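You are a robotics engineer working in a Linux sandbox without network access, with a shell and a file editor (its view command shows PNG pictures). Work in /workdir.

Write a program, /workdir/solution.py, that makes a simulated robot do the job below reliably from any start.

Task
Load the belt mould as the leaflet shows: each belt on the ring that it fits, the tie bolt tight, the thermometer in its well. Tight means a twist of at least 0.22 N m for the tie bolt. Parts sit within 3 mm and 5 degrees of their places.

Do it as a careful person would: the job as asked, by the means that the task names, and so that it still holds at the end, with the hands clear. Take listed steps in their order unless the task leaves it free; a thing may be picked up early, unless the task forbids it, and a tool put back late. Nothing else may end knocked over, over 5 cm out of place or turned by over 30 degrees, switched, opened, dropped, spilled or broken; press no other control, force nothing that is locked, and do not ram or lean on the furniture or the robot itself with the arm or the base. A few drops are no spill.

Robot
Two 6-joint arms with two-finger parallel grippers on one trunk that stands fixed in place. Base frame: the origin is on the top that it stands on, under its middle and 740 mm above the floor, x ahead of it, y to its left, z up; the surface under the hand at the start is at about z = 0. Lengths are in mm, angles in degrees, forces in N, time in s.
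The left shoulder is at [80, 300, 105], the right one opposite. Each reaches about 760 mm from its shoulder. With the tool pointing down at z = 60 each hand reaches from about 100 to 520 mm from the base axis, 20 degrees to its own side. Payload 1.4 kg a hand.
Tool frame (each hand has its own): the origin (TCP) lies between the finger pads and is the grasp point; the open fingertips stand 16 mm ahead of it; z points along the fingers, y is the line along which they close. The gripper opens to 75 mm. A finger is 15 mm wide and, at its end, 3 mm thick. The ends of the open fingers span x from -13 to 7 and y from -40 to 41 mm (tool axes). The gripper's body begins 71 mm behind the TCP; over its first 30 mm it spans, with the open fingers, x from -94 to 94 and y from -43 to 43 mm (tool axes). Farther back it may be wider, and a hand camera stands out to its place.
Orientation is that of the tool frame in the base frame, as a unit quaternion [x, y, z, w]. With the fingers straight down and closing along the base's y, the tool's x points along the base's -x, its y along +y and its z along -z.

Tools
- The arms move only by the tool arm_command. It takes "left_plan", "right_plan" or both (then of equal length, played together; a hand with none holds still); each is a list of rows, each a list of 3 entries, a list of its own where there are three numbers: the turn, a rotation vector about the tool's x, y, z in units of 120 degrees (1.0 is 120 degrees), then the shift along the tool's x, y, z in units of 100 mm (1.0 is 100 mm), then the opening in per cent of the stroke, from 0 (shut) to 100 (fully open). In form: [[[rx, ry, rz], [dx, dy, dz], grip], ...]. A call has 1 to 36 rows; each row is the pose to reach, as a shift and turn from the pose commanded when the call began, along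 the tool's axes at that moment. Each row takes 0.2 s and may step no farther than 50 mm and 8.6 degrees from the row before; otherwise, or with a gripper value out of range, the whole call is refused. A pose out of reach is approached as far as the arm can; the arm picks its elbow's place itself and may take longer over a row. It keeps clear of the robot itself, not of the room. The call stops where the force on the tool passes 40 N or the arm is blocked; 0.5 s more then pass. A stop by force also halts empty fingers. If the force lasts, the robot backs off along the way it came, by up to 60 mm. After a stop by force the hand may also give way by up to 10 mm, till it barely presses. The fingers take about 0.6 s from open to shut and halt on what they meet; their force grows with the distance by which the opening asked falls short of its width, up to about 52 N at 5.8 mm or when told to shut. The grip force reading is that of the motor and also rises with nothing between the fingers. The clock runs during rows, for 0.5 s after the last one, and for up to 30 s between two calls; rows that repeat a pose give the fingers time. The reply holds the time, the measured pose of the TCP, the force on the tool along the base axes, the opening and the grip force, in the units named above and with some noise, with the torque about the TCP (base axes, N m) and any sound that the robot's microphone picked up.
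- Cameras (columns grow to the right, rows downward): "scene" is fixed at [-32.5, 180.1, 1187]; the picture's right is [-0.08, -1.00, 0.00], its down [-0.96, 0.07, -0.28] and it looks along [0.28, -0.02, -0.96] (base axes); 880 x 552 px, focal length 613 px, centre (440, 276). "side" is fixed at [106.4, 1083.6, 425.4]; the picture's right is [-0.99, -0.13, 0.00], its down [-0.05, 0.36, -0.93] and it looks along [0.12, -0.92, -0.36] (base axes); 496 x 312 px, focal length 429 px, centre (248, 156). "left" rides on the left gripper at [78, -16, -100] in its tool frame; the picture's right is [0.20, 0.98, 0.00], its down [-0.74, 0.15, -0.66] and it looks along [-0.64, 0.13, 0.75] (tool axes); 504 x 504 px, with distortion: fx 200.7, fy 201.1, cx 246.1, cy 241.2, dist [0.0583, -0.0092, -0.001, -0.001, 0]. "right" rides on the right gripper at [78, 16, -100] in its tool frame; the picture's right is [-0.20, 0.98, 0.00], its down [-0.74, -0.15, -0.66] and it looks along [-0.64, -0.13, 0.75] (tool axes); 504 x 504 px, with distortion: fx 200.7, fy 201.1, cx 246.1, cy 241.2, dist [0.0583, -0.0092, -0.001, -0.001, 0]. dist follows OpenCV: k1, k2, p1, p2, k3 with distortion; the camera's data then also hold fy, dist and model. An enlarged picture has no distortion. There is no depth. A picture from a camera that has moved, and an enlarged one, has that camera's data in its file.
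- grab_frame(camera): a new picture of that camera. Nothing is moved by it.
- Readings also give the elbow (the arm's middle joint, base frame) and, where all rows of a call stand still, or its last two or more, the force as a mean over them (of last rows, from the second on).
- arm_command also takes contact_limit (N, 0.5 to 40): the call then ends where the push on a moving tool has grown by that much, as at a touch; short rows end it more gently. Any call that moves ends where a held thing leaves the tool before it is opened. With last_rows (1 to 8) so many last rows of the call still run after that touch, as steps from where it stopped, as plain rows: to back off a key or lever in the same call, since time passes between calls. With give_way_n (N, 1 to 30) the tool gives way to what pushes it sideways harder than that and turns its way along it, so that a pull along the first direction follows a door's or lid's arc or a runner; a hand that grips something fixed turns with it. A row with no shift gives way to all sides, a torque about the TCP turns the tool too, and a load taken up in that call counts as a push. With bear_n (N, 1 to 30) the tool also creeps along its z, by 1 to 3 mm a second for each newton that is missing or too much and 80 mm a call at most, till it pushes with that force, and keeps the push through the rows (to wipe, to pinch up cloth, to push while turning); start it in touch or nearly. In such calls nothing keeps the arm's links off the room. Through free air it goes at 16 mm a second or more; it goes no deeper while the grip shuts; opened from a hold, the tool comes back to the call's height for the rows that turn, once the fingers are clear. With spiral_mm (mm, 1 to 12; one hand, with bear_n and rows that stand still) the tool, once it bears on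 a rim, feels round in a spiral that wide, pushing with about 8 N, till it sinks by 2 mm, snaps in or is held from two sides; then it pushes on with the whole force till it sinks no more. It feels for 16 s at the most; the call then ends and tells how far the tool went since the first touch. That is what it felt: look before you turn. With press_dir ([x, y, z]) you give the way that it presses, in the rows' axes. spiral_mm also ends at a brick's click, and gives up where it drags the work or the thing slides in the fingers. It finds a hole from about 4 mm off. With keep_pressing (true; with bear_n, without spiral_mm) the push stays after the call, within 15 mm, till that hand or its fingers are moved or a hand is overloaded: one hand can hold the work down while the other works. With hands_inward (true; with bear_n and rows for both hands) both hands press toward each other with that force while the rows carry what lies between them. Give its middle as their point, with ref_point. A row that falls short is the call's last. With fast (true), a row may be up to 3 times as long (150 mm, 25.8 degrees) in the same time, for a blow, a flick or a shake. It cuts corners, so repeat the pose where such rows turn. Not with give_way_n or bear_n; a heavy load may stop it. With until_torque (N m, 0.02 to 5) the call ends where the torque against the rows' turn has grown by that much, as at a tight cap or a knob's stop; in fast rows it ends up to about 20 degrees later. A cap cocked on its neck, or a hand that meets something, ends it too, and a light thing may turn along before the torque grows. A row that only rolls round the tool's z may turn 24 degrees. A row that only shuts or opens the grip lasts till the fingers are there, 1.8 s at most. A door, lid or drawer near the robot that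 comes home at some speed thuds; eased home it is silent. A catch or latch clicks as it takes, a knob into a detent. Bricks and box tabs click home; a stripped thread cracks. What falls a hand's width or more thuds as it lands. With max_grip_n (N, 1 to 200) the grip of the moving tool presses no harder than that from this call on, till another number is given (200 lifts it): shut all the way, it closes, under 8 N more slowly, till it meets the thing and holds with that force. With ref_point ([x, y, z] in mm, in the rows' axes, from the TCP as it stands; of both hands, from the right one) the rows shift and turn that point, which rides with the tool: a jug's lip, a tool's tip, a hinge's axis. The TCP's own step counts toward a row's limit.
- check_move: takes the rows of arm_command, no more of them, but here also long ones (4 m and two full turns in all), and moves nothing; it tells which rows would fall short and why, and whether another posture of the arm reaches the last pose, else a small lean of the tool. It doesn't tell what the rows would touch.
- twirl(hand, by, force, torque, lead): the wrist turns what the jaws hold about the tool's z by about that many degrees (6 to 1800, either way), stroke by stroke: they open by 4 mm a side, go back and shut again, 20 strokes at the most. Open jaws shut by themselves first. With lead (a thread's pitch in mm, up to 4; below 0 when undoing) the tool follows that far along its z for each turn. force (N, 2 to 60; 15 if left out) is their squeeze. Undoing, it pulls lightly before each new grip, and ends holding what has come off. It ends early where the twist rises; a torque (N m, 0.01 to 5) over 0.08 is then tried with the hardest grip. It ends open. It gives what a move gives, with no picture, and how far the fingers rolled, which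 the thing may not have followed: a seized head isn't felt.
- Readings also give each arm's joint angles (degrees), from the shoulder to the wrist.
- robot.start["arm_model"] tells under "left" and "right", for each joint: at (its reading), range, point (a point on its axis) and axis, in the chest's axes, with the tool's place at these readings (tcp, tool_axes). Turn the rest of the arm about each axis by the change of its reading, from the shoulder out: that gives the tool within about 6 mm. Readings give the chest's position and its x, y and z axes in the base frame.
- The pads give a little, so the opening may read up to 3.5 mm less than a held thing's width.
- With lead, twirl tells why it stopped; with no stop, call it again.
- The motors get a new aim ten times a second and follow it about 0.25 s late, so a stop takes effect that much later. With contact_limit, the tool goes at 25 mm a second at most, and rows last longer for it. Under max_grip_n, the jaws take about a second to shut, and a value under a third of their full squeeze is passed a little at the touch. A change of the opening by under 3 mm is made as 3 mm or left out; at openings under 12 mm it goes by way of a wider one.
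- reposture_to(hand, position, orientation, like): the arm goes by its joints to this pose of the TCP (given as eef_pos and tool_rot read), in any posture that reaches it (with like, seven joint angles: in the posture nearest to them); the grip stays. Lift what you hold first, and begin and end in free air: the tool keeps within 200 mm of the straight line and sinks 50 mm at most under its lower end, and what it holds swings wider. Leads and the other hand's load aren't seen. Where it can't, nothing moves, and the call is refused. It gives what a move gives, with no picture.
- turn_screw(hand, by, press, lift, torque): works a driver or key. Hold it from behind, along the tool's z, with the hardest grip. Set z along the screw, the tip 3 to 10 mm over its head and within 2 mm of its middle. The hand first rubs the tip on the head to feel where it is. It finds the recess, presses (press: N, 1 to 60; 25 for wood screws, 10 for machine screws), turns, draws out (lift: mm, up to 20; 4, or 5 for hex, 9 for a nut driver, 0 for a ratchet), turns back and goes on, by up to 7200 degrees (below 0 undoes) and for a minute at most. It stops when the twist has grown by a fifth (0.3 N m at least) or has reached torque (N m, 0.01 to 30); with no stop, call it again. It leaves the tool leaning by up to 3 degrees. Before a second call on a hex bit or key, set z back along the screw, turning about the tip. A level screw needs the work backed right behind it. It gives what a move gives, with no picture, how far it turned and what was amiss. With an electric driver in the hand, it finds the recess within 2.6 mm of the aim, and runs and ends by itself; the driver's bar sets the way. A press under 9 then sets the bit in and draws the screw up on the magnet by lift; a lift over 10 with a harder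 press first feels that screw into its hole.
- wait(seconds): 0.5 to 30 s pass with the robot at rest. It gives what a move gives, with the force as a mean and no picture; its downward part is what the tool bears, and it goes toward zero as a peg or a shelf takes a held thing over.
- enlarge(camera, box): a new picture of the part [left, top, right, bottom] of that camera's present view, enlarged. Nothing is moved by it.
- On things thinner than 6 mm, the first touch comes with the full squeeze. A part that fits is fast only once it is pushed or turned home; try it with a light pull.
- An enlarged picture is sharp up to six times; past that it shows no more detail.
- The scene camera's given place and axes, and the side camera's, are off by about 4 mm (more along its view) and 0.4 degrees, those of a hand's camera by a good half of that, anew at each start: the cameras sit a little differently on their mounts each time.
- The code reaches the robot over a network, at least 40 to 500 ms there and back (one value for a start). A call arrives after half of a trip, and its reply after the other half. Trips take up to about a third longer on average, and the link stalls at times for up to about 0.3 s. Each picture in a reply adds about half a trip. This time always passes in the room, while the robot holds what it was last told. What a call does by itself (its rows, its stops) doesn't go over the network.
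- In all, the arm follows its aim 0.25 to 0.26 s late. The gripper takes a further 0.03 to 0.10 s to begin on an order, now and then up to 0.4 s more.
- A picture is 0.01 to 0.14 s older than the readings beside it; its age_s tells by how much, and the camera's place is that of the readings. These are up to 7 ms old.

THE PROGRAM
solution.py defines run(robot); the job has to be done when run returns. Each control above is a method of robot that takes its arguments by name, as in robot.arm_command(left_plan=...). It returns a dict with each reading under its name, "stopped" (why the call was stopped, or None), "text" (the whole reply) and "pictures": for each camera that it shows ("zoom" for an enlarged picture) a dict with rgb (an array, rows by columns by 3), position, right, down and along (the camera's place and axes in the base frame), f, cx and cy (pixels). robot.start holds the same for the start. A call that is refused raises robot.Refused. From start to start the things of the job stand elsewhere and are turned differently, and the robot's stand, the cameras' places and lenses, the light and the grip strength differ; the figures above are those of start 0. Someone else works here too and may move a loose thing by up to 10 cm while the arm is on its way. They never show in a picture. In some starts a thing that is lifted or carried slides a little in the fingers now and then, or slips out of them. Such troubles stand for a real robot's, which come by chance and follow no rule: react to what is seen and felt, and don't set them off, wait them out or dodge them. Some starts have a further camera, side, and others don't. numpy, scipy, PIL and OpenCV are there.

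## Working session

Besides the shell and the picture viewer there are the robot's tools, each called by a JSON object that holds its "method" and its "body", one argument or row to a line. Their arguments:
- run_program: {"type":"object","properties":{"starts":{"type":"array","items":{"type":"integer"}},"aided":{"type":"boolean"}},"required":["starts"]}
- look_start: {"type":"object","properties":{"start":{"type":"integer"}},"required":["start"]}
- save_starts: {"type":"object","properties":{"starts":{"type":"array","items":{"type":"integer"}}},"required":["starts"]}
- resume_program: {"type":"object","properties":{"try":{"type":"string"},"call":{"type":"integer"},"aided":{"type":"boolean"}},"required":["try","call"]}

Start 0 reads:
time_s: 0.0
left_eef_pos: [397.2, 295.1, 113.2]
left_tool_rot: [-0.001, 1.0, -0.004, -0.007]
left_force: [0.4, 1.3, -0.3]
left_wrist_torque: [0.01, 0.0, -0.01]
left_gripper_width: 74.9
left_gripper_force: 0.1
left_joint angles: [0.5, 25.2, 0.0, 76.5, 79.0, 89.5, 0.6]
left_elbow: [191.9, 299.1, 344.0]
right_eef_pos: [397.2, -294.6, 119.1]
right_tool_rot: [0.002, 1.0, 0.004, -0.016]
right_force: [-0.8, -0.4, 1.1]
right_wrist_torque: [0.04, -0.02, -0.01]
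right_gripper_width: 74.9
right_gripper_force: 0.0
right_joint angles: [0.6, 26.3, 0.0, 73.8, 81.7, 89.5, 0.7]
right_elbow: [197.1, -298.9, 341.8]
chest position: [0.0, 0.0, 104.9]
chest axes: [[1.0, 0.0, 0.0], [0.0, 1.0, 0.0], [0.0, 0.0, 1.0]]
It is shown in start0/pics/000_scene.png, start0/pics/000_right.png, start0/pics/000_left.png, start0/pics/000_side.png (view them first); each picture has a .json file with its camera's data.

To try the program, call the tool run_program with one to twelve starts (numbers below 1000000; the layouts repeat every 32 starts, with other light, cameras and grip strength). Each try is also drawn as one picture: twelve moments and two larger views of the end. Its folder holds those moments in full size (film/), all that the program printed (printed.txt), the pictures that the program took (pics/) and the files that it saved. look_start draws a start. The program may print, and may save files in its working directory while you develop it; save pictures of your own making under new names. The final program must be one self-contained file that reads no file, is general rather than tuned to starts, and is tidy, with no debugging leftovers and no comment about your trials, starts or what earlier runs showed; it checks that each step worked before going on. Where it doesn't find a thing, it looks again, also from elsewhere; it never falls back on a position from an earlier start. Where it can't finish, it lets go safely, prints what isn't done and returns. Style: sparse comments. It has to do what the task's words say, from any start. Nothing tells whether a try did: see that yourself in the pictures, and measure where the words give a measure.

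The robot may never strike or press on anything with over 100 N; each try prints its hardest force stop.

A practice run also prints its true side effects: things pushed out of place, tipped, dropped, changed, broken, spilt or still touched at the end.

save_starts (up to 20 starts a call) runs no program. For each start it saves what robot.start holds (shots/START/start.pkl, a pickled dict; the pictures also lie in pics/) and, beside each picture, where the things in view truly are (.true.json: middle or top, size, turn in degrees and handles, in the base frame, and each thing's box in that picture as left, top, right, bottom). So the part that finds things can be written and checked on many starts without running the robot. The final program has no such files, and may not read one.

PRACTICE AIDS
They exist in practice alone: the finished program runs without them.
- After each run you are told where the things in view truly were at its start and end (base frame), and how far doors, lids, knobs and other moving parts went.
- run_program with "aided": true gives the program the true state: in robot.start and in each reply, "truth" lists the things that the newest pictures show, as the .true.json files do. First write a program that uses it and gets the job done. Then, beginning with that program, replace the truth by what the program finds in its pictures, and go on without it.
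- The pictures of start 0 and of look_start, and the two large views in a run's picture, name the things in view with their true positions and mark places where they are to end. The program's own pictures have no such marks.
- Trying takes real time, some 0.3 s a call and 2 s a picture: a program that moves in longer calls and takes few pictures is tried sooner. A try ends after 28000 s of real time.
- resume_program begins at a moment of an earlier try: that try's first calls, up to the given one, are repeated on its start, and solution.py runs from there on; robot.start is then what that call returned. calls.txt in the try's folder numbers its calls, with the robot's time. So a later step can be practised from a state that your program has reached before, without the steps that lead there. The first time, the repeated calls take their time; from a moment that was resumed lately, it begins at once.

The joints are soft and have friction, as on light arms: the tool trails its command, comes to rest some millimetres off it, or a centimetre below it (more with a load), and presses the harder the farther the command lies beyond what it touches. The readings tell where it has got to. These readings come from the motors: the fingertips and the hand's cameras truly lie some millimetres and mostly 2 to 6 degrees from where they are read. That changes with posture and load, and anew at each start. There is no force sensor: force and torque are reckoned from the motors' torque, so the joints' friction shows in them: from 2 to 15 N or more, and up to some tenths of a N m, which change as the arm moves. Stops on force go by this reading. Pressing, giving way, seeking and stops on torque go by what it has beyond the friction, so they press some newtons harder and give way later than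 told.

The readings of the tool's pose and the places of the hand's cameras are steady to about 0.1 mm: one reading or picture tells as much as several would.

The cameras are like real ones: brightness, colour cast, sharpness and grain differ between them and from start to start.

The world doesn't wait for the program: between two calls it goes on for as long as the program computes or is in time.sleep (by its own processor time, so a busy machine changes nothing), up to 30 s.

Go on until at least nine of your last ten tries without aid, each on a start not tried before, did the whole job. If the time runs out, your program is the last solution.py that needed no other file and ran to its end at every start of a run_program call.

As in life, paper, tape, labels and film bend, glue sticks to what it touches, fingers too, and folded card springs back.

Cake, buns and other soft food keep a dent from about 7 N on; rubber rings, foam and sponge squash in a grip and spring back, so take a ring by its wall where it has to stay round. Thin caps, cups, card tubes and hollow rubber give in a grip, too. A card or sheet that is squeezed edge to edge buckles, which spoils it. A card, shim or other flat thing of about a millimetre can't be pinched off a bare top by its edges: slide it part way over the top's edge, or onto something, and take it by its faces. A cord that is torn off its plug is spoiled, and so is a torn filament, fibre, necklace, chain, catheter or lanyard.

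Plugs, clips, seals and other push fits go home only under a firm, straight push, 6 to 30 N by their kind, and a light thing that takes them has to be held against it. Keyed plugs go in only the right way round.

```bash
cd /workdir; ls -laR . | head -50; for f in start0/pics/*.json; do echo $f; cat $f; echo; done; nproc; free -g; python3 -c "import cv2, scipy, numpy, sys; print(cv2.__version__, scipy.__version__, numpy.__version__, sys.version)"; pip list 2>/dev/null
```

```text
.:
total 16
drwxr-xr-x  4 agent agent 4096 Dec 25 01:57 .
drwxr-xr-x 22 root  root  4096 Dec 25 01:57 ..
drwxr-xr-x  2 agent agent 4096 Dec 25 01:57 pics
drwxr-xr-x  3 agent agent 4096 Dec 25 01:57 start0

./pics:
total 8
drwxr-xr-x 2 agent agent 4096 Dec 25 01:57 .
drwxr-xr-x 4 agent agent 4096 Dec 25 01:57 ..

./start0:
total 12
drwxr-xr-x 3 agent agent 4096 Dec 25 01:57 .
drwxr-xr-x 4 agent agent 4096 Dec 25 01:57 ..
drwxr-xr-x 2 agent agent 4096 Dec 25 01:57 pics

./start0/pics:
total 1588
drwxr-xr-x 2 agent agent   4096 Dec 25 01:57 .
drwxr-xr-x 3 agent agent   4096 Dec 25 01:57 ..
-rw-r--r-- 1 agent agent    273 Jan  1  1970 000_left.json
-rw-r--r-- 1 agent agent 329029 Jan  1  1970 000_left.png
-rw-r--r-- 1 agent agent    275 Jan  1  1970 000_right.json
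-rw-r--r-- 1 agent agent 351918 Jan  1  1970 000_right.png
-rw-r--r-- 1 agent agent    196 Jan  1  1970 000_scene.json
-rw-r--r-- 1 agent agent 663107 Jan  1  1970 000_scene.png
-rw-r--r-- 1 agent agent    196 Jan  1  1970 000_side.json
-rw-r--r-- 1 agent agent 250829 Jan  1  1970 000_side.png
start0/pics/000_left.json
{"position": [320.7, 279.7, 215.6], "right": [-0.2058, 0.9786, -0.006], "down": [0.7471, 0.1611, 0.6449], "along": [0.6321, 0.1282, -0.7642], "f": 200.7, "cx": 246.1, "cy": 241.2, "fy": 201.1, "dist": [0.0583, -0.0092, -0.001, -0.001, 0], "model": "radial", "age_s": 0.021}
start0/pics/000_right.json
{"position": [322.1, -278.7, 222.4], "right": [0.2042, 0.9789, 0.0005], "down": [0.7588, -0.1586, 0.6317], "along": [0.6185, -0.1286, -0.7752], "f": 200.7, "cx": 246.1, "cy": 241.2, "fy": 201.1, "dist": [0.0583, -0.0092, -0.001, -0.001, 0], "model": "radial", "age_s": 0.036}
start0/pics/000_scene.json
{"position": [-32.5, 180.1, 1187.0], "right": [-0.0754, -0.9972, 0.0], "down": [-0.9564, 0.0723, -0.283], "along": [0.2822, -0.0213, -0.9591], "f": 613.0, "cx": 440.0, "cy": 276.0, "age_s": 0.072}
start0/pics/000_side.json
{"position": [106.4, 1083.6, 425.4], "right": [-0.9916, -0.129, 0.0], "down": [-0.0466, 0.3579, -0.9326], "along": [0.1203, -0.9248, -0.3609], "f": 428.6, "cx": 248.0, "cy": 156.0, "age_s": 0.096}
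2
               total        used        free      shared  buff/cache   available
Mem:               3           0           3           0           0           3
Swap:              0           0           0
4.12.0 1.16.1 2.3.5 3.13.15 (main, Aug  5 2026, 12:25:43) [GCC 15.3.0]
```

View /workdir/start0/pics/000_scene.png

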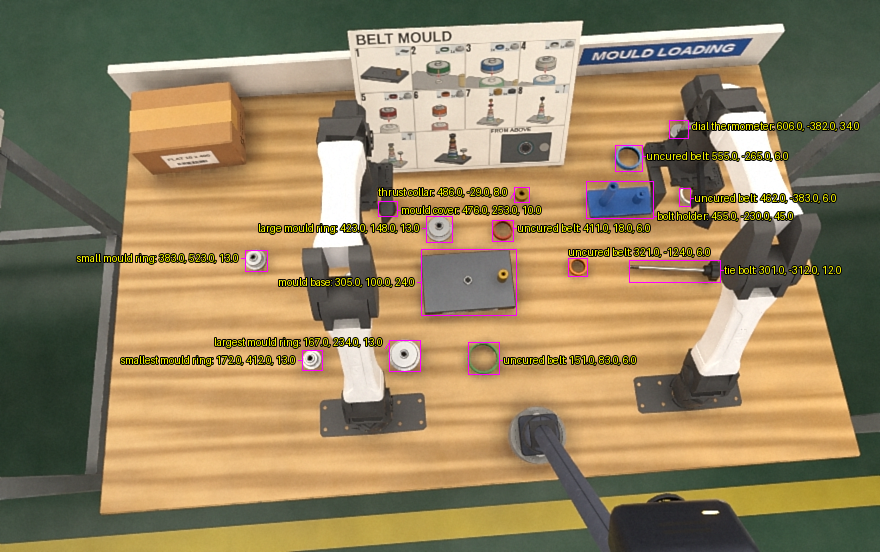

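View /workdir/start0/pics/000_right.png

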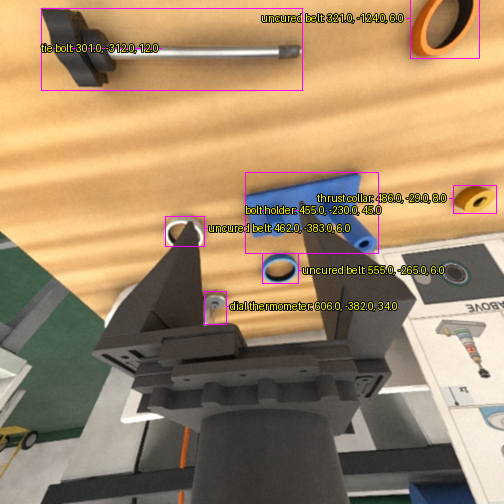

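View /workdir/start0/pics/000_left.png

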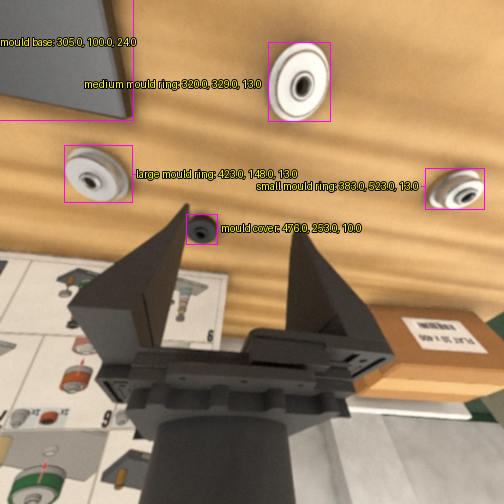

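View /workdir/start0/pics/000_side.png

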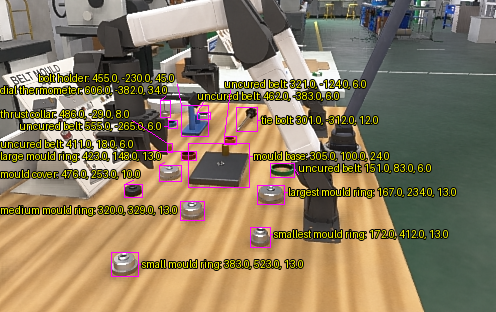

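```bash
cd /workdir; cat > solution.py <<'E'
import numpy as np
from PIL import Image
def run(robot):
    print({k:(v if k not in('pictures',) else list(v)) for k,v in robot.start.items()})
    print([m for m in dir(robot) if not m.startswith('_')])
    for i,b in enumerate([[340,15,590,175],[345,40,470,100],[465,30,590,95],[345,85,470,175],[465,80,590,170]]):
        r=robot.enlarge(camera='scene',box=b)
        p=r['pictures']['zoom']
        print(r['text'], {k:v for k,v in p.items() if k!='rgb'}, p['rgb'].shape)
        Image.fromarray(p['rgb']).save(f'z{i}.png')
E
```

```text
(no output)
```

{"method": "run_program", "body": {
  "starts": [0],
  "aided": true
}}

```text
start 0: the program ran to its end; ended at 4 s after 5 calls; force stops 0; side effects: none; picture: runs/001_start0/film.png
truly, at the start (base frame, mm): largest mould ring middle [167.0, 234.0, 13.0], turned -67.0 degrees; uncured belt middle [151.0, 83.0, 6.0], turned -8.0 degrees; large mould ring middle [423.0, 148.0, 13.0], turned -117.0 degrees; uncured belt middle [555.0, -265.0, 6.0], turned 108.0 degrees; medium mould ring middle [320.0, 329.0, 13.0], turned -162.0 degrees; uncured belt middle [462.0, -383.0, 6.0], turned 103.0 degrees; small mould ring middle [383.0, 523.0, 13.0], turned 25.0 degrees; uncured belt middle [411.0, 18.0, 6.0], turned 110.0 degrees; smallest mould ring middle [172.0, 412.0, 13.0], turned -86.0 degrees; uncured belt middle [321.0, -124.0, 6.0], turned 156.0 degrees; mould cover middle [476.0, 253.0, 10.0], turned 76.0 degrees; thrust collar middle [486.0, -29.0, 8.0], turned 46.0 degrees; dial thermometer middle [606.0, -382.0, 34.0], turned -117.0 degrees; tie bolt middle [301.0, -312.0, 12.0], turned 32.0 degrees; bolt holder middle [455.0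, -230.0, 45.0], turned -90.0 degrees; mould base middle [305.0, 100.0, 24.0], turned -90.0 degrees
truly, at the end (base frame, mm): largest mould ring middle [167.0, 234.0, 13.0], turned -67.0 degrees; uncured belt middle [151.0, 83.0, 6.0], turned -8.0 degrees; large mould ring middle [423.0, 148.0, 13.0], turned -117.0 degrees; uncured belt middle [555.0, -265.0, 6.0], turned 108.0 degrees; medium mould ring middle [320.0, 329.0, 13.0], turned -162.0 degrees; uncured belt middle [462.0, -383.0, 6.0], turned 103.0 degrees; small mould ring middle [383.0, 523.0, 13.0], turned 25.0 degrees; uncured belt middle [411.0, 18.0, 6.0], turned 110.0 degrees; smallest mould ring middle [172.0, 412.0, 13.0], turned -86.0 degrees; uncured belt middle [321.0, -124.0, 6.0], turned 156.0 degrees; mould cover middle [476.0, 253.0, 10.0], turned 76.0 degrees; thrust collar middle [486.0, -29.0, 8.0], turned 46.0 degrees; dial thermometer middle [606.0, -382.0, 34.0], turned -117.0 degrees; tie bolt middle [301.0, -312.0, 12.0], turned 32.0 degrees; bolt holder middle [455.0, -230.0, 45.0], turned -90.0 degrees; mould base middle [305.0, 100.0, 24.0], turned -90.0 degrees
 0.0, 0.0], [0.009, 1.0, 0.0], [0.009, 1.0, 0.0], [0.9999, -0.009, -0.0132], [0.0133, 0.0084, 0.9999]], 'slides': [False, False, False, False, False, False, False], 'tcp': [397.3, 295.1, 8.2], 'tool_axes': [[-0.9999, -0.0011, 0.0133], [-0.0012, 1.0, -0.0084], [-0.0133, -0.0084, -0.9999]]}, 'right': {'at': [0.58, 26.27, 0.0, 73.83, 81.69, 89.55, 0.74], 'range': [[-148.0, 173.0], [-88.0, 118.0], [0.0, 0.0], [2.0, 175.0], [-88.0, 88.0], [2.0, 178.0], [-118.0, 118.0]], 'point': [[60.0, -300.0, -40.9], [80.0, -299.8, 0.0], [80.0, -299.8, 0.0], [196.9, -298.6, 236.8], [448.6, -296.0, 252.9], [485.7, -295.7, 177.7], [445.2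, -295.8, 143.6]], 'axis': [[0.0, 0.0, 1.0], [-0.0101, 0.9999, 0.0], [0.0, 0.0, 0.0], [-0.0101, 0.9999, 0.0], [-0.0101, 0.9999, 0.0], [-0.9995, -0.0101, 0.0312], [-0.0313, 0.0076, -0.9995]], 'slides': [False, False, False, False, False, False, False], 'tcp': [397.1, -294.7, 14.1], 'tool_axes': [[-0.9995, 0.0028, 0.0313], [0.0031, 1.0, 0.0075], [-0.0313, 0.0076, -0.9995]]}}}
['Refused', 'start']
3.45 times; it has an f, cx and cy of its own {'position': array([ -32.5,  180.1, 1187. ]), 'right': array([-0.0754, -0.9972,  0.    ]), 'down': array([-0.9564,  0.0723, -0.283 ]), 'along': array([ 0.2822, -0.0213, -0.9591]), 'f': 2114.9, 'cx': 353.8, 'cy': 900.5, 'age_s': 0.092} (552, 880, 3)
7.04 times; it has an f, cx and cy of its own {'position': array([ -32.5,  180.1, 1187. ]), 'right': array([-0.0754, -0.9972,  0.    ]), 'down': array([-0.9564,  0.0723, -0.283 ]), 'along': array([ 0.2822, -0.0213, -0.9591]), 'f': 4315.6, 'cx': 668.8, 'cy': 1726.2, 'age_s': 0.074} (552, 880, 3)
7.04 times; it has an f, cx and cy of its own {'position': array([ -32.5,  180.1, 1187. ]), 'right': array([-0.0754, -0.9972,  0.    ]), 'down': array([-0.9564,  0.0723, -0.283 ]), 'along': array([ 0.2822, -0.0213, -0.9591]), 'f': 4315.6, 'cx': -176.0, 'cy': 1779.0, 'age_s': 0.072} (552, 880, 3)
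6.13 times; it has an f, cx and cy of its own {'position': array([ -32.5,  180.1, 1187. ]), 'right': array([-0.0754, -0.9972,  0.    ]), 'down': array([-0.9564,  0.0723, -0.283 ]), 'along': array([ 0.2822, -0.0213, -0.9591]), 'f': 3759.8, 'cx': 639.3, 'cy': 1171.5, 'age_s': 0.07} (552, 880, 3)
6.13 times; it has an f, cx and cy of its own {'position': array([ -32.5,  180.1, 1187. ]), 'right': array([-0.0754, -0.9972,  0.    ]), 'down': array([-0.9564,  0.0723, -0.283 ]), 'along': array([ 0.2822, -0.0213, -0.9591]), 'f': 3759.8, 'cx': -96.7, 'cy': 1202.1, 'age_s': 0.059} (552, 880, 3)
```

{"method": "save_starts", "body": {
  "starts": [0,1,2,3,4,5,6,7,8,9,10,11,12,13,14,15]
}}

```text
shots/0: start.pkl, pics/000_scene.true.json, pics/000_right.true.json, pics/000_left.true.json, pics/000_side.true.json
shots/1: start.pkl, pics/000_scene.true.json, pics/000_right.true.json, pics/000_left.true.json, pics/000_side.true.json
shots/2: start.pkl, pics/000_scene.true.json, pics/000_right.true.json, pics/000_left.true.json, pics/000_side.true.json
shots/3: start.pkl, pics/000_scene.true.json, pics/000_right.true.json, pics/000_left.true.json, pics/000_side.true.json
shots/4: start.pkl, pics/000_scene.true.json, pics/000_right.true.json, pics/000_left.true.json, pics/000_side.true.json
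shots/5: start.pkl, pics/000_scene.true.json, pics/000_right.true.json, pics/000_left.true.json, pics/000_side.true.json
shots/6: start.pkl, pics/000_scene.true.json, pics/000_right.true.json, pics/000_left.true.json, pics/000_side.true.json
shots/7: start.pkl, pics/000_scene.true.json, pics/000_right.true.json, pics/000_left.true.json, pics/000_side.true.json
shots/8: start.pkl, pics/000_scene.true.json, pics/000_right.true.json, pics/000_left.true.json, pics/000_side.true.json
shots/9: start.pkl, pics/000_scene.true.json, pics/000_right.true.json, pics/000_left.true.json, pics/000_side.true.json
shots/10: start.pkl, pics/000_scene.true.json, pics/000_right.true.json, pics/000_left.true.json, pics/000_side.true.json
shots/11: start.pkl, pics/000_scene.true.json, pics/000_right.true.json, pics/000_left.true.json, pics/000_side.true.json
shots/12: start.pkl, pics/000_scene.true.json, pics/000_right.true.json, pics/000_left.true.json, pics/000_side.true.json
shots/13: start.pkl, pics/000_scene.true.json, pics/000_right.true.json, pics/000_left.true.json, pics/000_side.true.json
shots/14: start.pkl, pics/000_scene.true.json, pics/000_right.true.json, pics/000_left.true.json, pics/000_side.true.json
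shots/15: start.pkl, pics/000_scene.true.json, pics/000_right.true.json, pics/000_left.true.json, pics/000_side.true.json
```

```bash
cd /workdir; ls -R runs/001_start0 | head -50; cut -c1-9000 runs/001_start0/printed.txt | head -3; cat shots/0/pics/000_scene.true.json
```

```text
runs/001_start0:
calls.txt
film
film.png
pics
printed.txt
solution.py
z0.png
z1.png
z2.png
z3.png
z4.png

runs/001_start0/film:
00_0s.png
01_0s.png
02_0s.png
03_0s.png
04_0s.png
05_0s.png
06_4s.png
07_4s.png
08_4s.png
09_4s.png
10_4s.png
11_4s.png

runs/001_start0/pics:
000_left.json
000_left.png
000_right.json
000_right.png
000_scene.json
000_scene.png
000_side.json
000_side.png
001_zoom.json
001_zoom.png
002_zoom.json
002_zoom.png
003_zoom.json
003_zoom.png
004_zoom.json
004_zoom.png
005_zoom.json
005_zoom.png
{'stopped': None, 'text': 'time_s: 0.0\nleft_eef_pos: [397.2, 295.1, 113.2]\nleft_tool_rot: [-0.001, 1.0, -0.004, -0.007]\nleft_force: [0.4, 1.3, -0.3]\nleft_wrist_torque: [0.01, 0.0, -0.01]\nleft_gripper_width: 74.9\nleft_gripper_force: 0.1\nleft_joint angles: [0.5, 25.2, 0.0, 76.5, 79.0, 89.5, 0.6]\nleft_elbow: [191.9, 299.1, 344.0]\nright_eef_pos: [397.2, -294.6, 119.1]\nright_tool_rot: [0.002, 1.0, 0.004, -0.016]\nright_force: [-0.8, -0.4, 1.1]\nright_wrist_torque: [0.04, -0.02, -0.01]\nright_gripper_width: 74.9\nright_gripper_force: 0.0\nright_joint angles: [0.6, 26.3, 0.0, 73.8, 81.7, 89.5, 0.7]\nright_elbow: [197.1, -298.9, 341.8]\nchest position: [0.0, 0.0, 104.9]\nchest axes: [[1.0, 0.0, 0.0], [0.0, 1.0, 0.0], [0.0, 0.0, 1.0]]', 'time_s': 0.0, 'left_eef_pos': [397.2, 295.1, 113.2], 'left_tool_rot': [-0.001, 1.0, -0.004, -0.007], 'left_force': [0.4, 1.3, -0.3], 'left_wrist_torque': [0.01, 0.0, -0.01], 'left_gripper_width': 74.9, 'left_gripper_force': 0.1, 'left_joint angles':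 [0.5, 25.2, 0.0, 76.5, 79.0, 89.5, 0.6], 'left_elbow': [191.9, 299.1, 344.0], 'right_eef_pos': [397.2, -294.6, 119.1], 'right_tool_rot': [0.002, 1.0, 0.004, -0.016], 'right_force': [-0.8, -0.4, 1.1], 'right_wrist_torque': [0.04, -0.02, -0.01], 'right_gripper_width': 74.9, 'right_gripper_force': 0.0, 'right_joint angles': [0.6, 26.3, 0.0, 73.8, 81.7, 89.5, 0.7], 'right_elbow': [197.1, -298.9, 341.8], 'chest position': [0.0, 0.0, 104.9], 'chest axes': [[1.0, 0.0, 0.0], [0.0, 1.0, 0.0], [0.0, 0.0, 1.0]], 'truth': [{'name': 'largest mould ring', 'centre': [167.0, 234.0, 13.0], 'size': [60.0, 60.0, 26.0], 'yaw': -67.0, 'tilt': 0, 'foot_top_z': [0.0, 26.0]}, {'name': 'uncured belt', 'centre': [151.0, 83.0, 6.0], 'size': [60.0, 60.0, 12.0], 'yaw': -8.0, 'tilt': 0, 'foot_top_z': [0.0, 12.0]}, {'name': 'large mould ring', 'centre': [423.0, 148.0, 13.0], 'size': [54.0, 54.0, 26.0], 'yaw': -117.0, 'tilt': 0, 'foot_top_z': [0.0, 26.0]}, {'name': 'uncured belt', 'centre': [555.0, -265.0, 6.0], 'size': [54.0, 54.0, 12.0], 'yaw': 108.0, 'tilt': 0, 'foot_top_z': [0.0, 12.0]}, {'name': 'medium mould ring', 'centre': [320.0, 329.0, 13.0], 'size': [48.0, 48.0, 26.0], 'yaw': -162.0, 'tilt': 0, 'foot_top_z': [0.0, 26.0]}, {'name': 'uncured belt', 'centre': [462.0, -383.0, 6.0], 'size': [48.0, 48.0, 12.0], 'yaw': 103.0, 'tilt': 0, 'foot_top_z': [0.0, 12.0]}, {'name': 'small mould ring', 'centre': [383.0, 523.0, 13.0], 'size': [42.0, 42.0, 26.0], 'yaw': 25.0, 'tilt': 0, 'foot_top_z': [0.0, 26.0]}, {'name': 'uncured belt', 'centre': [411.0, 18.0, 6.0], 'size': [42.0, 42.0, 12.0], 'yaw': 110.0, 'tilt': 0, 'foot_top_z': [0.0, 12.0]}, {'name': 'smallest mould ring', 'centre': [172.0, 412.0, 13.0], 'size': [36.0, 36.0, 26.0], 'yaw': -86.0, 'tilt': 0, 'foot_top_z': [0.0, 26.0]}, {'name': 'uncured belt',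 'centre': [321.0, -124.0, 6.0], 'size': [36.0, 36.0, 12.0], 'yaw': 156.0, 'tilt': 0, 'foot_top_z': [0.0, 12.0]}, {'name': 'mould cover', 'centre': [476.0, 253.0, 10.0], 'size': [38.0, 38.0, 19.0], 'yaw': 76.0, 'tilt': 0, 'foot_top_z': [0.0, 19.0]}, {'name': 'thrust collar', 'centre': [486.0, -29.0, 8.0], 'size': [28.0, 28.0, 16.0], 'yaw': 46.0, 'tilt': 0, 'foot_top_z': [0.0, 16.0]}, {'name': 'dial thermometer', 'centre': [606.0, -382.0, 34.0], 'size': [38.0, 37.0, 68.0], 'yaw': -117.0, 'tilt': 180, 'foot_top_z': [0.0, 68.0]}, {'name': 'tie bolt', 'centre': [301.0, -312.0, 12.0], 'size': [40.0, 40.0, 170.0], 'yaw': 32.0, 'tilt': 84, 'foot_top_z': [-19.0, 44.0]}, {'name': 'bolt holder', 'centre': [455.0, -230.0, 45.0], 'size': [130.0, 60.0, 90.0], 'yaw': -90.0, 'tilt': 0, 'foot_top_z': [0.0, 90.0]}, {'name': 'mould base', 'centre': [305.0, 100.0, 24.0], 'size': [180.0, 120.0, 48.0], 'yaw': -90.0, 'tilt': 0, 'foot_top_z': [0.0, 48.0]}], 'pictures': ['scene', 'right', 'left', 'side'], 'arm_model': {'left': {'at': [0.52, 25.21, 0.0, 76.51, 79.04, 89.51, 0.58], 'range': [[-148.0, 173.0], [-88.0, 118.0], [0.0, 0.0], [2.0, 175.0], [-88.0, 88.0], [2.0, 178.0], [-118.0, 118.0]], 'point': [[60.0, 300.0, -40.9], [80.0, 299.8, 0.0], [80.0, 299.8, 0.0], [192.5, 298.8, 238.9], [444.5, 296.5, 247.9], [483.0, 296.2, 173.3], [443.1, 296.2, 138.6]], 'axis': [[0.0, 0.0, -1.0], [0.009, 1.0, 0.0], [0.0, 0.0, 0.0], [0.009, 1.0, 0.0], [0.009, 1.0, 0.0], [0.9999, -0.009, -0.0132], [0.0133, 0.0084, 0.9999]], 'slides': [False, False, False, False, False, False, False], 'tcp': [397.3, 295.1, 8.2], 'tool_axes': [[-0.9999, -0.0011, 0.0133], [-0.0012, 1.0, -0.0084], [-0.0133, -0.0084, -0.9999]]}, 'right': {'at': [0.58, 26.27, 0.0, 73.83, 81.69, 89.55, 0.74], 'range': [[-148.0, 173.0], [-88.0, 118.0],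 [0.0, 0.0], [2.0, 175.0], [-88.0, 88.0], [2.0, 178.0], [-118.0, 118.0]], 'point': [[60.0, -300.0, -40.9], [80.0, -299.8, 0.0], [80.0, -299.8, 0.0], [196.9, -298.6, 236.8], [448.6, -296.0, 252.9], [485.7, -295.7, 177.7], [445.2, -295.8, 143.6]], 'axis': [[0.0, 0.0, 1.0], [-0.0101, 0.9999, 0.0], [0.0, 0.0, 0.0], [-0.0101, 0.9999, 0.0], [-0.0101, 0.9999, 0.0], [-0.9995, -0.0101, 0.0312], [-0.0313, 0.0076, -0.9995]], 'slides': [False, False, False, False, False, False, False], 'tcp': [397.1, -294.7, 14.1], 'tool_axes': [[-0.9995, 0.0028, 0.0313], [0.0031, 1.0, 0.0075], [-0.0313, 0.0076, -0.9995]]}}}
['Refused', 'start']
3.45 times; it has an f, cx and cy of its own {'position': array([ -32.5,  180.1, 1187. ]), 'right': array([-0.0754, -0.9972,  0.    ]), 'down': array([-0.9564,  0.0723, -0.283 ]), 'along': array([ 0.2822, -0.0213, -0.9591]), 'f': 2114.9, 'cx': 353.8, 'cy': 900.5, 'age_s': 0.092} (552, 880, 3)
{"time_s": 0.0, "things": [{"name": "largest mould ring", "centre": [167.0, 234.0, 13.0], "size": [60.0, 60.0, 26.0], "yaw": -67.0, "tilt": 0, "foot_top_z": [0.0, 26.0], "box": [389, 340, 420, 371]}, {"name": "uncured belt", "centre": [151.0, 83.0, 6.0], "size": [60.0, 60.0, 12.0], "yaw": -8.0, "tilt": 0, "foot_top_z": [0.0, 12.0], "box": [468, 342, 499, 374]}, {"name": "large mould ring", "centre": [423.0, 148.0, 13.0], "size": [54.0, 54.0, 26.0], "yaw": -117.0, "tilt": 0, "foot_top_z": [0.0, 26.0], "box": [426, 216, 452, 242]}, {"name": "uncured belt", "centre": [555.0, -265.0, 6.0], "size": [54.0, 54.0, 12.0], "yaw": 108.0, "tilt": 0, "foot_top_z": [0.0, 12.0], "box": [615, 145, 642, 171]}, {"name": "medium mould ring", "centre": [320.0, 329.0, 13.0], "size": [48.0, 48.0, 26.0], "yaw": -162.0, "tilt": 0, "foot_top_z": [0.0, 26.0]}, {"name": "uncured belt", "centre":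 [462.0, -383.0, 6.0], "size": [48.0, 48.0, 12.0], "yaw": 103.0, "tilt": 0, "foot_top_z": [0.0, 12.0], "box": [679, 188, 690, 206]}, {"name": "small mould ring", "centre": [383.0, 523.0, 13.0], "size": [42.0, 42.0, 26.0], "yaw": 25.0, "tilt": 0, "foot_top_z": [0.0, 26.0], "box": [245, 250, 267, 271]}, {"name": "uncured belt", "centre": [411.0, 18.0, 6.0], "size": [42.0, 42.0, 12.0], "yaw": 110.0, "tilt": 0, "foot_top_z": [0.0, 12.0], "box": [492, 220, 513, 241]}, {"name": "smallest mould ring", "centre": [172.0, 412.0, 13.0], "size": [36.0, 36.0, 26.0], "yaw": -86.0, "tilt": 0, "foot_top_z": [0.0, 26.0], "box": [302, 350, 322, 370]}, {"name": "uncured belt", "centre": [321.0, -124.0, 6.0], "size": [36.0, 36.0, 12.0], "yaw": 156.0, "tilt": 0, "foot_top_z": [0.0, 12.0], "box": [568, 258, 587, 276]}, {"name": "mould cover", "centre": [476.0, 253.0, 10.0], "size": [38.0, 38.0, 19.0], "yaw": 76.0, "tilt": 0, "foot_top_z": [0.0, 19.0], "box": [378, 201, 397, 216]}, {"name": "thrust collar", "centre": [486.0, -29.0, 8.0], "size": [28.0, 28.0, 16.0], "yaw": 46.0, "tilt": 0, "foot_top_z": [0.0, 16.0], "box": [514, 187, 529, 202]}, {"name": "dial thermometer", "centre": [606.0, -382.0, 34.0], "size": [38.0, 37.0, 68.0], "yaw": -117.0, "tilt": 180, "foot_top_z": [0.0, 68.0], "box": [669, 120, 688, 138]}, {"name": "tie bolt", "centre": [301.0, -312.0, 12.0], "size": [40.0, 40.0, 170.0], "yaw": 32.0, "tilt": 84, "foot_top_z": [-19.0, 44.0], "box": [629, 260, 720, 282]}, {"name": "bolt holder", "centre": [455.0, -230.0, 45.0], "size": [130.0, 60.0, 90.0], "yaw": -90.0, "tilt": 0, "foot_top_z": [0.0, 90.0], "box": [586, 181, 653, 218]}, {"name": "mould base", "centre": [305.0, 100.0, 24.0], "size": [180.0, 120.0, 48.0], "yaw": -90.0, "tilt": 0, "foot_top_z": [0.0, 48.0], "box": [421, 249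, 516, 315]}]}
```

View /workdir/runs/001_start0/z0.png

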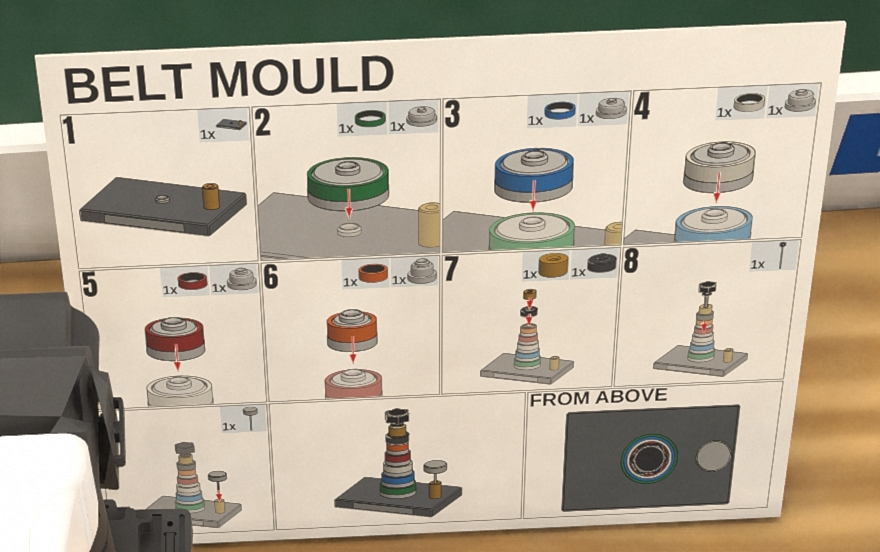

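View /workdir/runs/001_start0/z1.png

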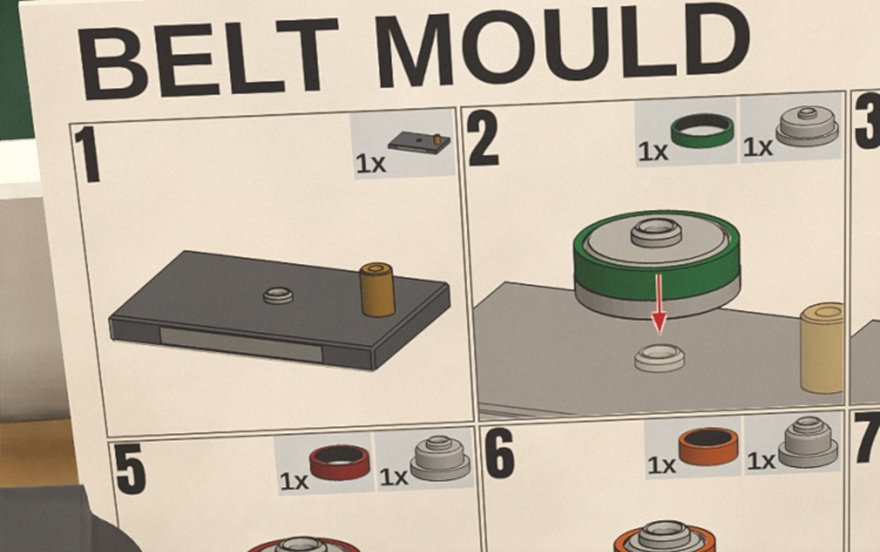

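View /workdir/runs/001_start0/z4.png

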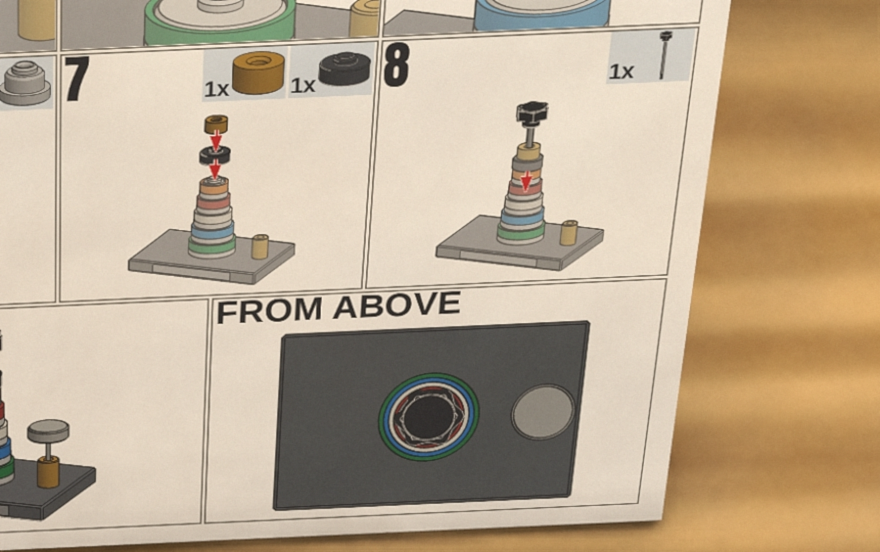

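View /workdir/runs/001_start0/film.png

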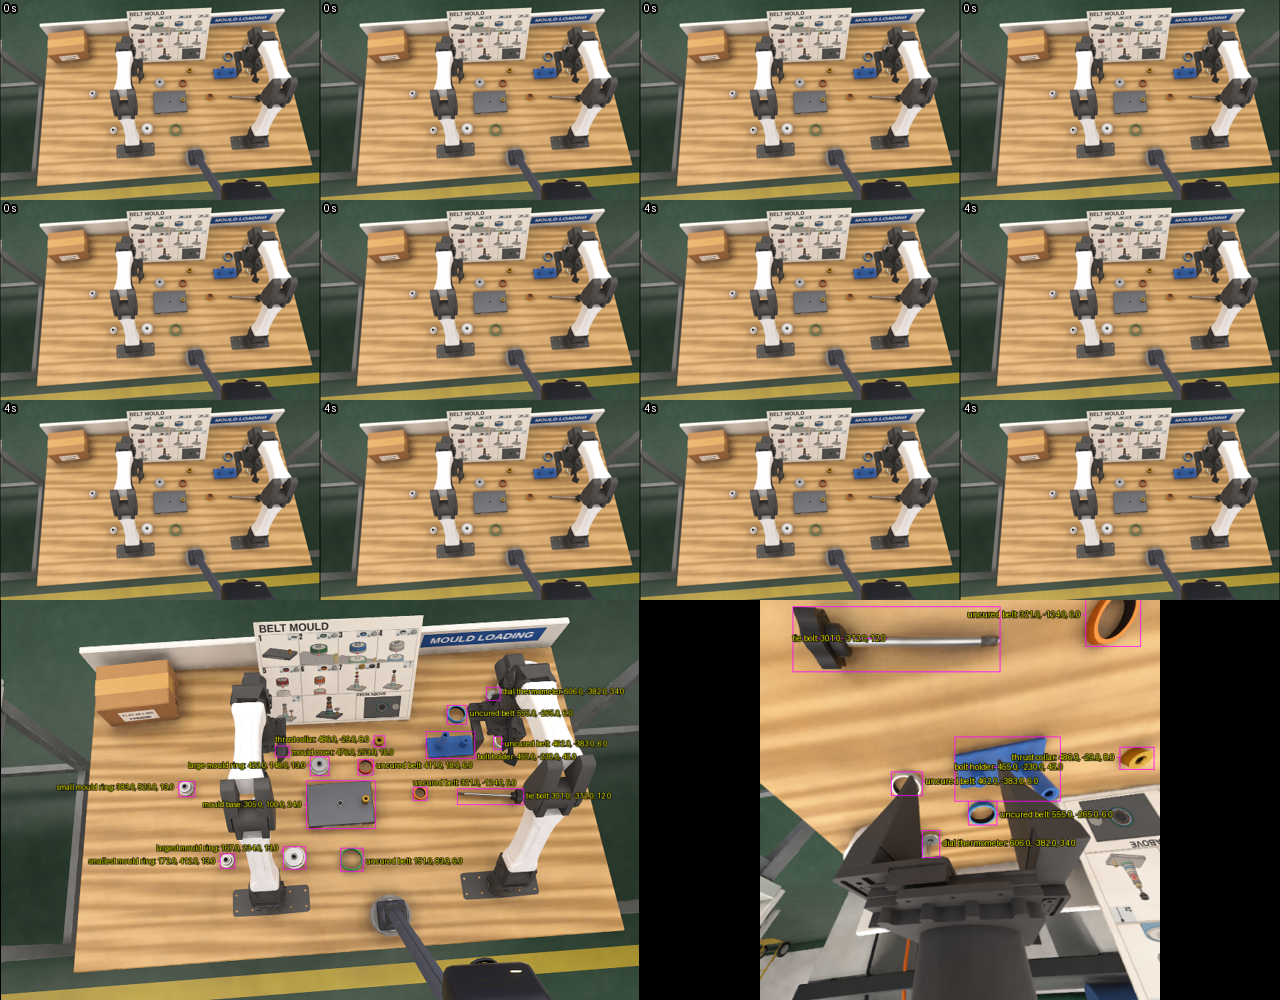

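```bash
cd /workdir; cat > summ.py <<'E'
import json,glob,sys,pickle
for s in range(32):
    try: t=json.load(open(f'shots/{s}/pics/000_scene.true.json'))
    except: continue
    st=pickle.load(open(f'shots/{s}/start.pkl','rb'))
    c=st['pictures']['scene']
    print('start',s,list(st['pictures']),c['position'],round(c['f']),st['left_eef_pos'],st['right_eef_pos'],st['chest position'])
    print('   ','; '.join(f"{x['name'].replace('mould ','').replace('uncured ','')} {[int(v) for v in x['centre'][:2]]} {int(x['size'][0])}"+(f" y{int(x['yaw'])} t{x['tilt']}" if x['name'] in('tie bolt','bolt holder','mould base','dial thermometer') else '') for x in t['things']))
E
python3 summ.py
python3 -c "
from PIL import Image
W=Image.new('RGB',(880*2,552*3))
for i in range(6):
    W.paste(Image.open(f'shots/{i+1}/pics/000_scene.png'),((i%2)*880,(i//2)*552))
W.save('m.png')"
```

```text
start 0 ['scene', 'right', 'left', 'side'] [ -32.5  180.1 1187. ] 613 [397.2, 295.1, 113.2] [397.2, -294.6, 119.1] [0.0, 0.0, 104.9]
    largest ring [167, 234] 60; belt [151, 83] 60; large ring [423, 148] 54; belt [555, -265] 54; medium ring [320, 329] 48; belt [462, -383] 48; small ring [383, 523] 42; belt [411, 18] 42; smallest ring [172, 412] 36; belt [321, -124] 36; cover [476, 253] 38; thrust collar [486, -29] 28; dial thermometer [606, -382] 38 y-117 t180; tie bolt [301, -312] 40 y32 t84; bolt holder [455, -230] 130 y-90 t0; base [305, 100] 180 y-90 t0
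start 1 ['scene', 'right', 'left', 'side'] [ 184.2 -305.4 1114.4] 563 [308.0, 296.1, 114.7] [397.6, -295.1, 119.2] [0.0, 0.0, 105.0]
    largest ring [119, -4] 60; belt [516, -229] 60; large ring [436, -5] 54; belt [182, -209] 54; medium ring [201, 74] 48; belt [627, -342] 48; small ring [283, -287] 42; belt [593, -143] 42; smallest ring [192, -93] 36; belt [342, -393] 36; cover [242, 262] 38; thrust collar [319, 152] 28; dial thermometer [493, -182] 38 y106 t180; tie bolt [544, -386] 40 y122 t84; base [357, -138] 180 y-45 t0; medium box of flat belts [223, 506] 200
start 2 ['scene', 'right', 'left', 'side'] [ 562.5  -69.1 1154.2] 618 [398.2, 295.3, 113.0] [397.1, -295.9, 119.1] [0.0, 0.0, 104.9]
    largest ring [439, 178] 60; belt [107, -119] 60; large ring [436, -93] 54; belt [242, -155] 54; medium ring [322, 315] 48; belt [436, -175] 48; small ring [239, 383] 42; belt [330, -262] 42; smallest ring [111, 8] 36; belt [218, -319] 36; cover [435, 93] 38; thrust collar [360, 186] 28; dial thermometer [255, -204] 38 y-54 t180; tie bolt [548, -371] 40 y31 t84; bolt holder [455, -330] 130 y-90 t0; base [305, 0] 180 y-90 t0
start 3 ['scene', 'right', 'left', 'side'] [-207.4 -152.9 1435.3] 758 [397.2, 295.0, 112.9] [396.0, -295.5, 119.5] [0.0, 0.0, 104.9]
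    largest ring [191, 438] 60; belt [164, -91] 60; large ring [160, 27] 54; belt [370, -231] 54; medium ring [264, 182] 48; belt [314, -421] 48; small ring [353, 171] 42; belt [460, -106] 42; smallest ring [184, 275] 36; belt [412, 96] 36; cover [457, 172] 38; thrust collar [380, 318] 28; dial thermometer [291, -130] 38 y-44 t180; tie bolt [201, -187] 40 y-109 t84; bolt holder [455, -330] 130 y-90 t0; base [305, 0] 180 y-90 t0
start 4 ['scene', 'right', 'left', 'side'] [-106.2 -254.2 1481.7] 758 [397.0, 295.2, 107.2] [398.2, -294.8, 120.2] [-0.0, 0.1, 105.1]
    largest ring [160, 428] 60; belt [333, -409] 60; large ring [259, 348] 54; belt [245, -193] 54; medium ring [417, 432] 48; belt [682, -182] 48; small ring [223, -40] 42; belt [318, -81] 42; smallest ring [311, 242] 36; belt [204, 99] 36; cover [493, 21] 38; thrust collar [405, 56] 28; dial thermometer [274, -288] 38 y85 t180; tie bolt [412, -40] 40 y3 t84; bolt holder [455, -230] 130 y-90 t0; base [305, 100] 180 y-90 t0
start 5 ['scene', 'right', 'left', 'side'] [ -52.3 -102.6 1127.2] 758 [397.4, 295.6, 124.5] [397.8, -295.6, 126.3] [-0.2, 0.0, 104.9]
    largest ring [451, 320] 60; belt [95, -55] 60; large ring [369, 212] 54; belt [406, -15] 54; medium ring [338, 378] 48; belt [280, -329] 48; small ring [97, 114] 42; belt [370, -428] 42; smallest ring [137, 180] 36; belt [385, -132] 36; cover [169, 319] 38; thrust collar [206, 224] 28; dial thermometer [216, -503] 38 y28 t90; tie bolt [358, -221] 40 y-94 t84; bolt holder [431, -297] 130 y-61 t0; base [255, 50] 180 y-90 t0
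start 6 ['scene', 'right', 'left', 'side'] [  46.   -74.6 1060.5] 758 [394.4, 295.2, 113.4] [397.4, -295.4, 119.5] [-0.1, -0.1, 104.9]
    largest ring [429, 211] 60; belt [148, 67] 60; large ring [180, 242] 54; belt [362, -150] 54; medium ring [241, 371] 48; belt [470, -326] 48; small ring [384, 134] 42; belt [244, -267] 42; smallest ring [292, 216] 36; belt [504, -185] 36; cover [441, -6] 38; thrust collar [418, 289] 28; dial thermometer [288, -241] 38 y136 t180; tie bolt [267, -386] 40 y103 t84; bolt holder [372, -307] 130 y-92 t0; base [305, 0] 180 y-90 t0
start 7 ['scene', 'right', 'left', 'side'] [ 231.2  534.  1099.6] 604 [397.3, 295.2, 120.8] [397.4, -295.2, 125.3] [-0.1, 0.1, 104.9]
    largest ring [724, 256] 60; belt [190, -186] 60; large ring [332, 361] 54; belt [260, 296] 54; medium ring [670, 508] 48; belt [369, -84] 48; small ring [658, 185] 42; belt [478, 17] 42; smallest ring [688, 378] 36; belt [128, 153] 36; cover [555, 265] 38; thrust collar [276, 41] 28; dial thermometer [-47, -180] 38 y55 t180; tie bolt [266, -101] 40 y126 t79; base [392, 173] 180 y-135 t0; bolt holder [307, -207] 130 y-129 t0
start 8 ['scene', 'right', 'left', 'side'] [ -14.1  235.1 1092.8] 620 [396.3, 295.2, 112.8] [397.3, -295.6, 119.0] [0.0, -0.0, 104.8]
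    largest ring [421, 331] 60; belt [467, 53] 60; large ring [474, 435] 54; belt [359, -176] 54; medium ring [130, 479] 48; belt [260, -415] 48; small ring [186, 90] 42; belt [445, 145] 42; smallest ring [307, 293] 36; belt [332, -327] 36; cover [369, 495] 38; thrust collar [192, 259] 28; dial thermometer [227, -27] 38 y-30 t180; tie bolt [445, 143] 40 y81 t87; bolt holder [455, -230] 130 y-90 t0; base [305, 100] 180 y-90 t0
start 9 ['scene', 'right', 'left', 'side'] [ 478.4  -82.  1143.2] 541 [378.7, 409.3, 117.4] [395.3, -295.8, 120.8] [0.1, 0.0, 105.0]
    largest ring [210, 86] 60; belt [607, -279] 60; large ring [233, -203] 54; belt [221, -316] 54; medium ring [84, 76] 48; belt [428, -30] 48; small ring [16, 127] 42; belt [147, -180] 42; smallest ring [83, -46] 36; belt [351, -208] 36; cover [144, 157] 38; thrust collar [-26, -83] 28; dial thermometer [497, -171] 38 y-39 t180; tie bolt [544, -219] 40 y-165 t84; leaflet [492, 173] 420; bolt holder [619, -185] 130 y-43 t0
start 10 ['scene', 'right', 'left', 'side'] [ 427.4  737.3 1431.5] 719 [397.8, 295.5, 113.9] [395.5, -295.9, 120.4] [0.0, 0.0, 105.2]
    largest ring [487, 430] 60; belt [167, 17] 60; large ring [651, 416] 54; belt [436, 50] 54; medium ring [618, 609] 48; belt [60, -98] 48; small ring [388, 338] 42; belt [197, 245] 42; smallest ring [688, 298] 36; belt [299, 308] 36; cover [545, 100] 38; thrust collar [562, 170] 28; dial thermometer [451, 85] 38 y-19 t75; tie bolt [392, -236] 40 y-61 t84; base [428, 209] 180 y-135 t0; roll of belting [240, -424] 160
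start 11 ['scene', 'right', 'left', 'side'] [ 224.2  402.8 1123. ] 509 [396.6, 295.4, 111.7] [397.8, -295.0, 118.9] [-0.0, 0.1, 105.1]
    largest ring [421, 193] 60; belt [440, -357] 60; large ring [433, 483] 54; belt [214, -355] 54; medium ring [527, 364] 48; belt [588, -267] 48; small ring [228, 391] 42; belt [337, -318] 42; smallest ring [189, 122] 36; belt [430, -23] 36; cover [269, 274] 38; thrust collar [373, 305] 28; dial thermometer [372, -361] 38 y-56 t72; tie bolt [296, -137] 40 y-169 t84; bolt holder [456, -236] 130 y-90 t0; base [305, 100] 180 y-90 t0
start 12 ['scene', 'right', 'left', 'side'] [-126.  -249.4 1473.4] 758 [398.4, 295.4, 113.3] [399.5, -295.8, 126.5] [0.1, 0.0, 104.9]
    largest ring [297, 253] 60; belt [364, -287] 60; large ring [85, 151] 54; belt [448, -190] 54; medium ring [355, 72] 48; belt [605, -383] 48; small ring [185, 79] 42; belt [161, -85] 42; smallest ring [447, 63] 36; belt [362, -537] 36; cover [462, -53] 38; thrust collar [211, -199] 28; dial thermometer [573, -593] 38 y-170 t180; tie bolt [229, -541] 40 y-170 t84; bolt holder [455, -430] 130 y-90 t0; base [305, -100] 180 y-90 t0
start 13 ['scene', 'right', 'left', 'side'] [ 379.   -98.  1147.1] 479 [397.5, 294.8, 112.9] [397.2, -294.9, 119.2] [0.0, 0.0, 105.1]
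    largest ring [429, 197] 60; belt [279, -339] 60; large ring [201, 168] 54; belt [350, -210] 54; medium ring [183, 364] 48; belt [118, -101] 48; small ring [286, 178] 42; belt [512, -169] 42; smallest ring [449, 32] 36; belt [324, -128] 36; cover [343, 380] 38; thrust collar [445, 362] 28; dial thermometer [176, -179] 38 y-27 t72; tie bolt [340, -471] 40 y43 t84; bolt holder [455, -330] 130 y-90 t0; leaflet [649, 101] 420
start 14 ['scene', 'right', 'left', 'side'] [-159.4  182.5 1464.6] 758 [206.0, 623.1, 108.6] [378.8, -407.6, 119.4] [-0.1, -0.0, 105.0]
    largest ring [637, 539] 60; belt [0, -188] 60; large ring [300, 343] 54; belt [234, -56] 54; medium ring [209, 391] 48; belt [176, -141] 48; small ring [405, 439] 42; belt [183, 165] 42; smallest ring [544, 372] 36; belt [131, 21] 36; cover [653, 295] 38; thrust collar [498, 297] 28; dial thermometer [197, -62] 38 y99 t90; tie bolt [386, -4] 40 y161 t84; roll of belting [170, -495] 160; bolt holder [230, -202] 130 y-135 t0
start 15 ['scene', 'right', 'left', 'side'] [  -6.  -122.  1147.7] 596 [395.4, 294.9, 119.0] [395.7, -295.7, 125.1] [0.2, 0.2, 104.9]
    largest ring [224, 598] 60; belt [281, -380] 60; large ring [468, 111] 54; belt [326, -42] 54; medium ring [222, 264] 48; belt [629, -239] 48; small ring [183, 87] 42; belt [216, -61] 42; smallest ring [381, 236] 36; belt [370, -251] 36; cover [431, 410] 38; thrust collar [343, 323] 28; dial thermometer [389, -233] 38 y150 t66; tie bolt [406, -26] 40 y-75 t88; bolt holder [435, -149] 130 y-100 t0; base [305, 100] 180 y-90 t0
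```

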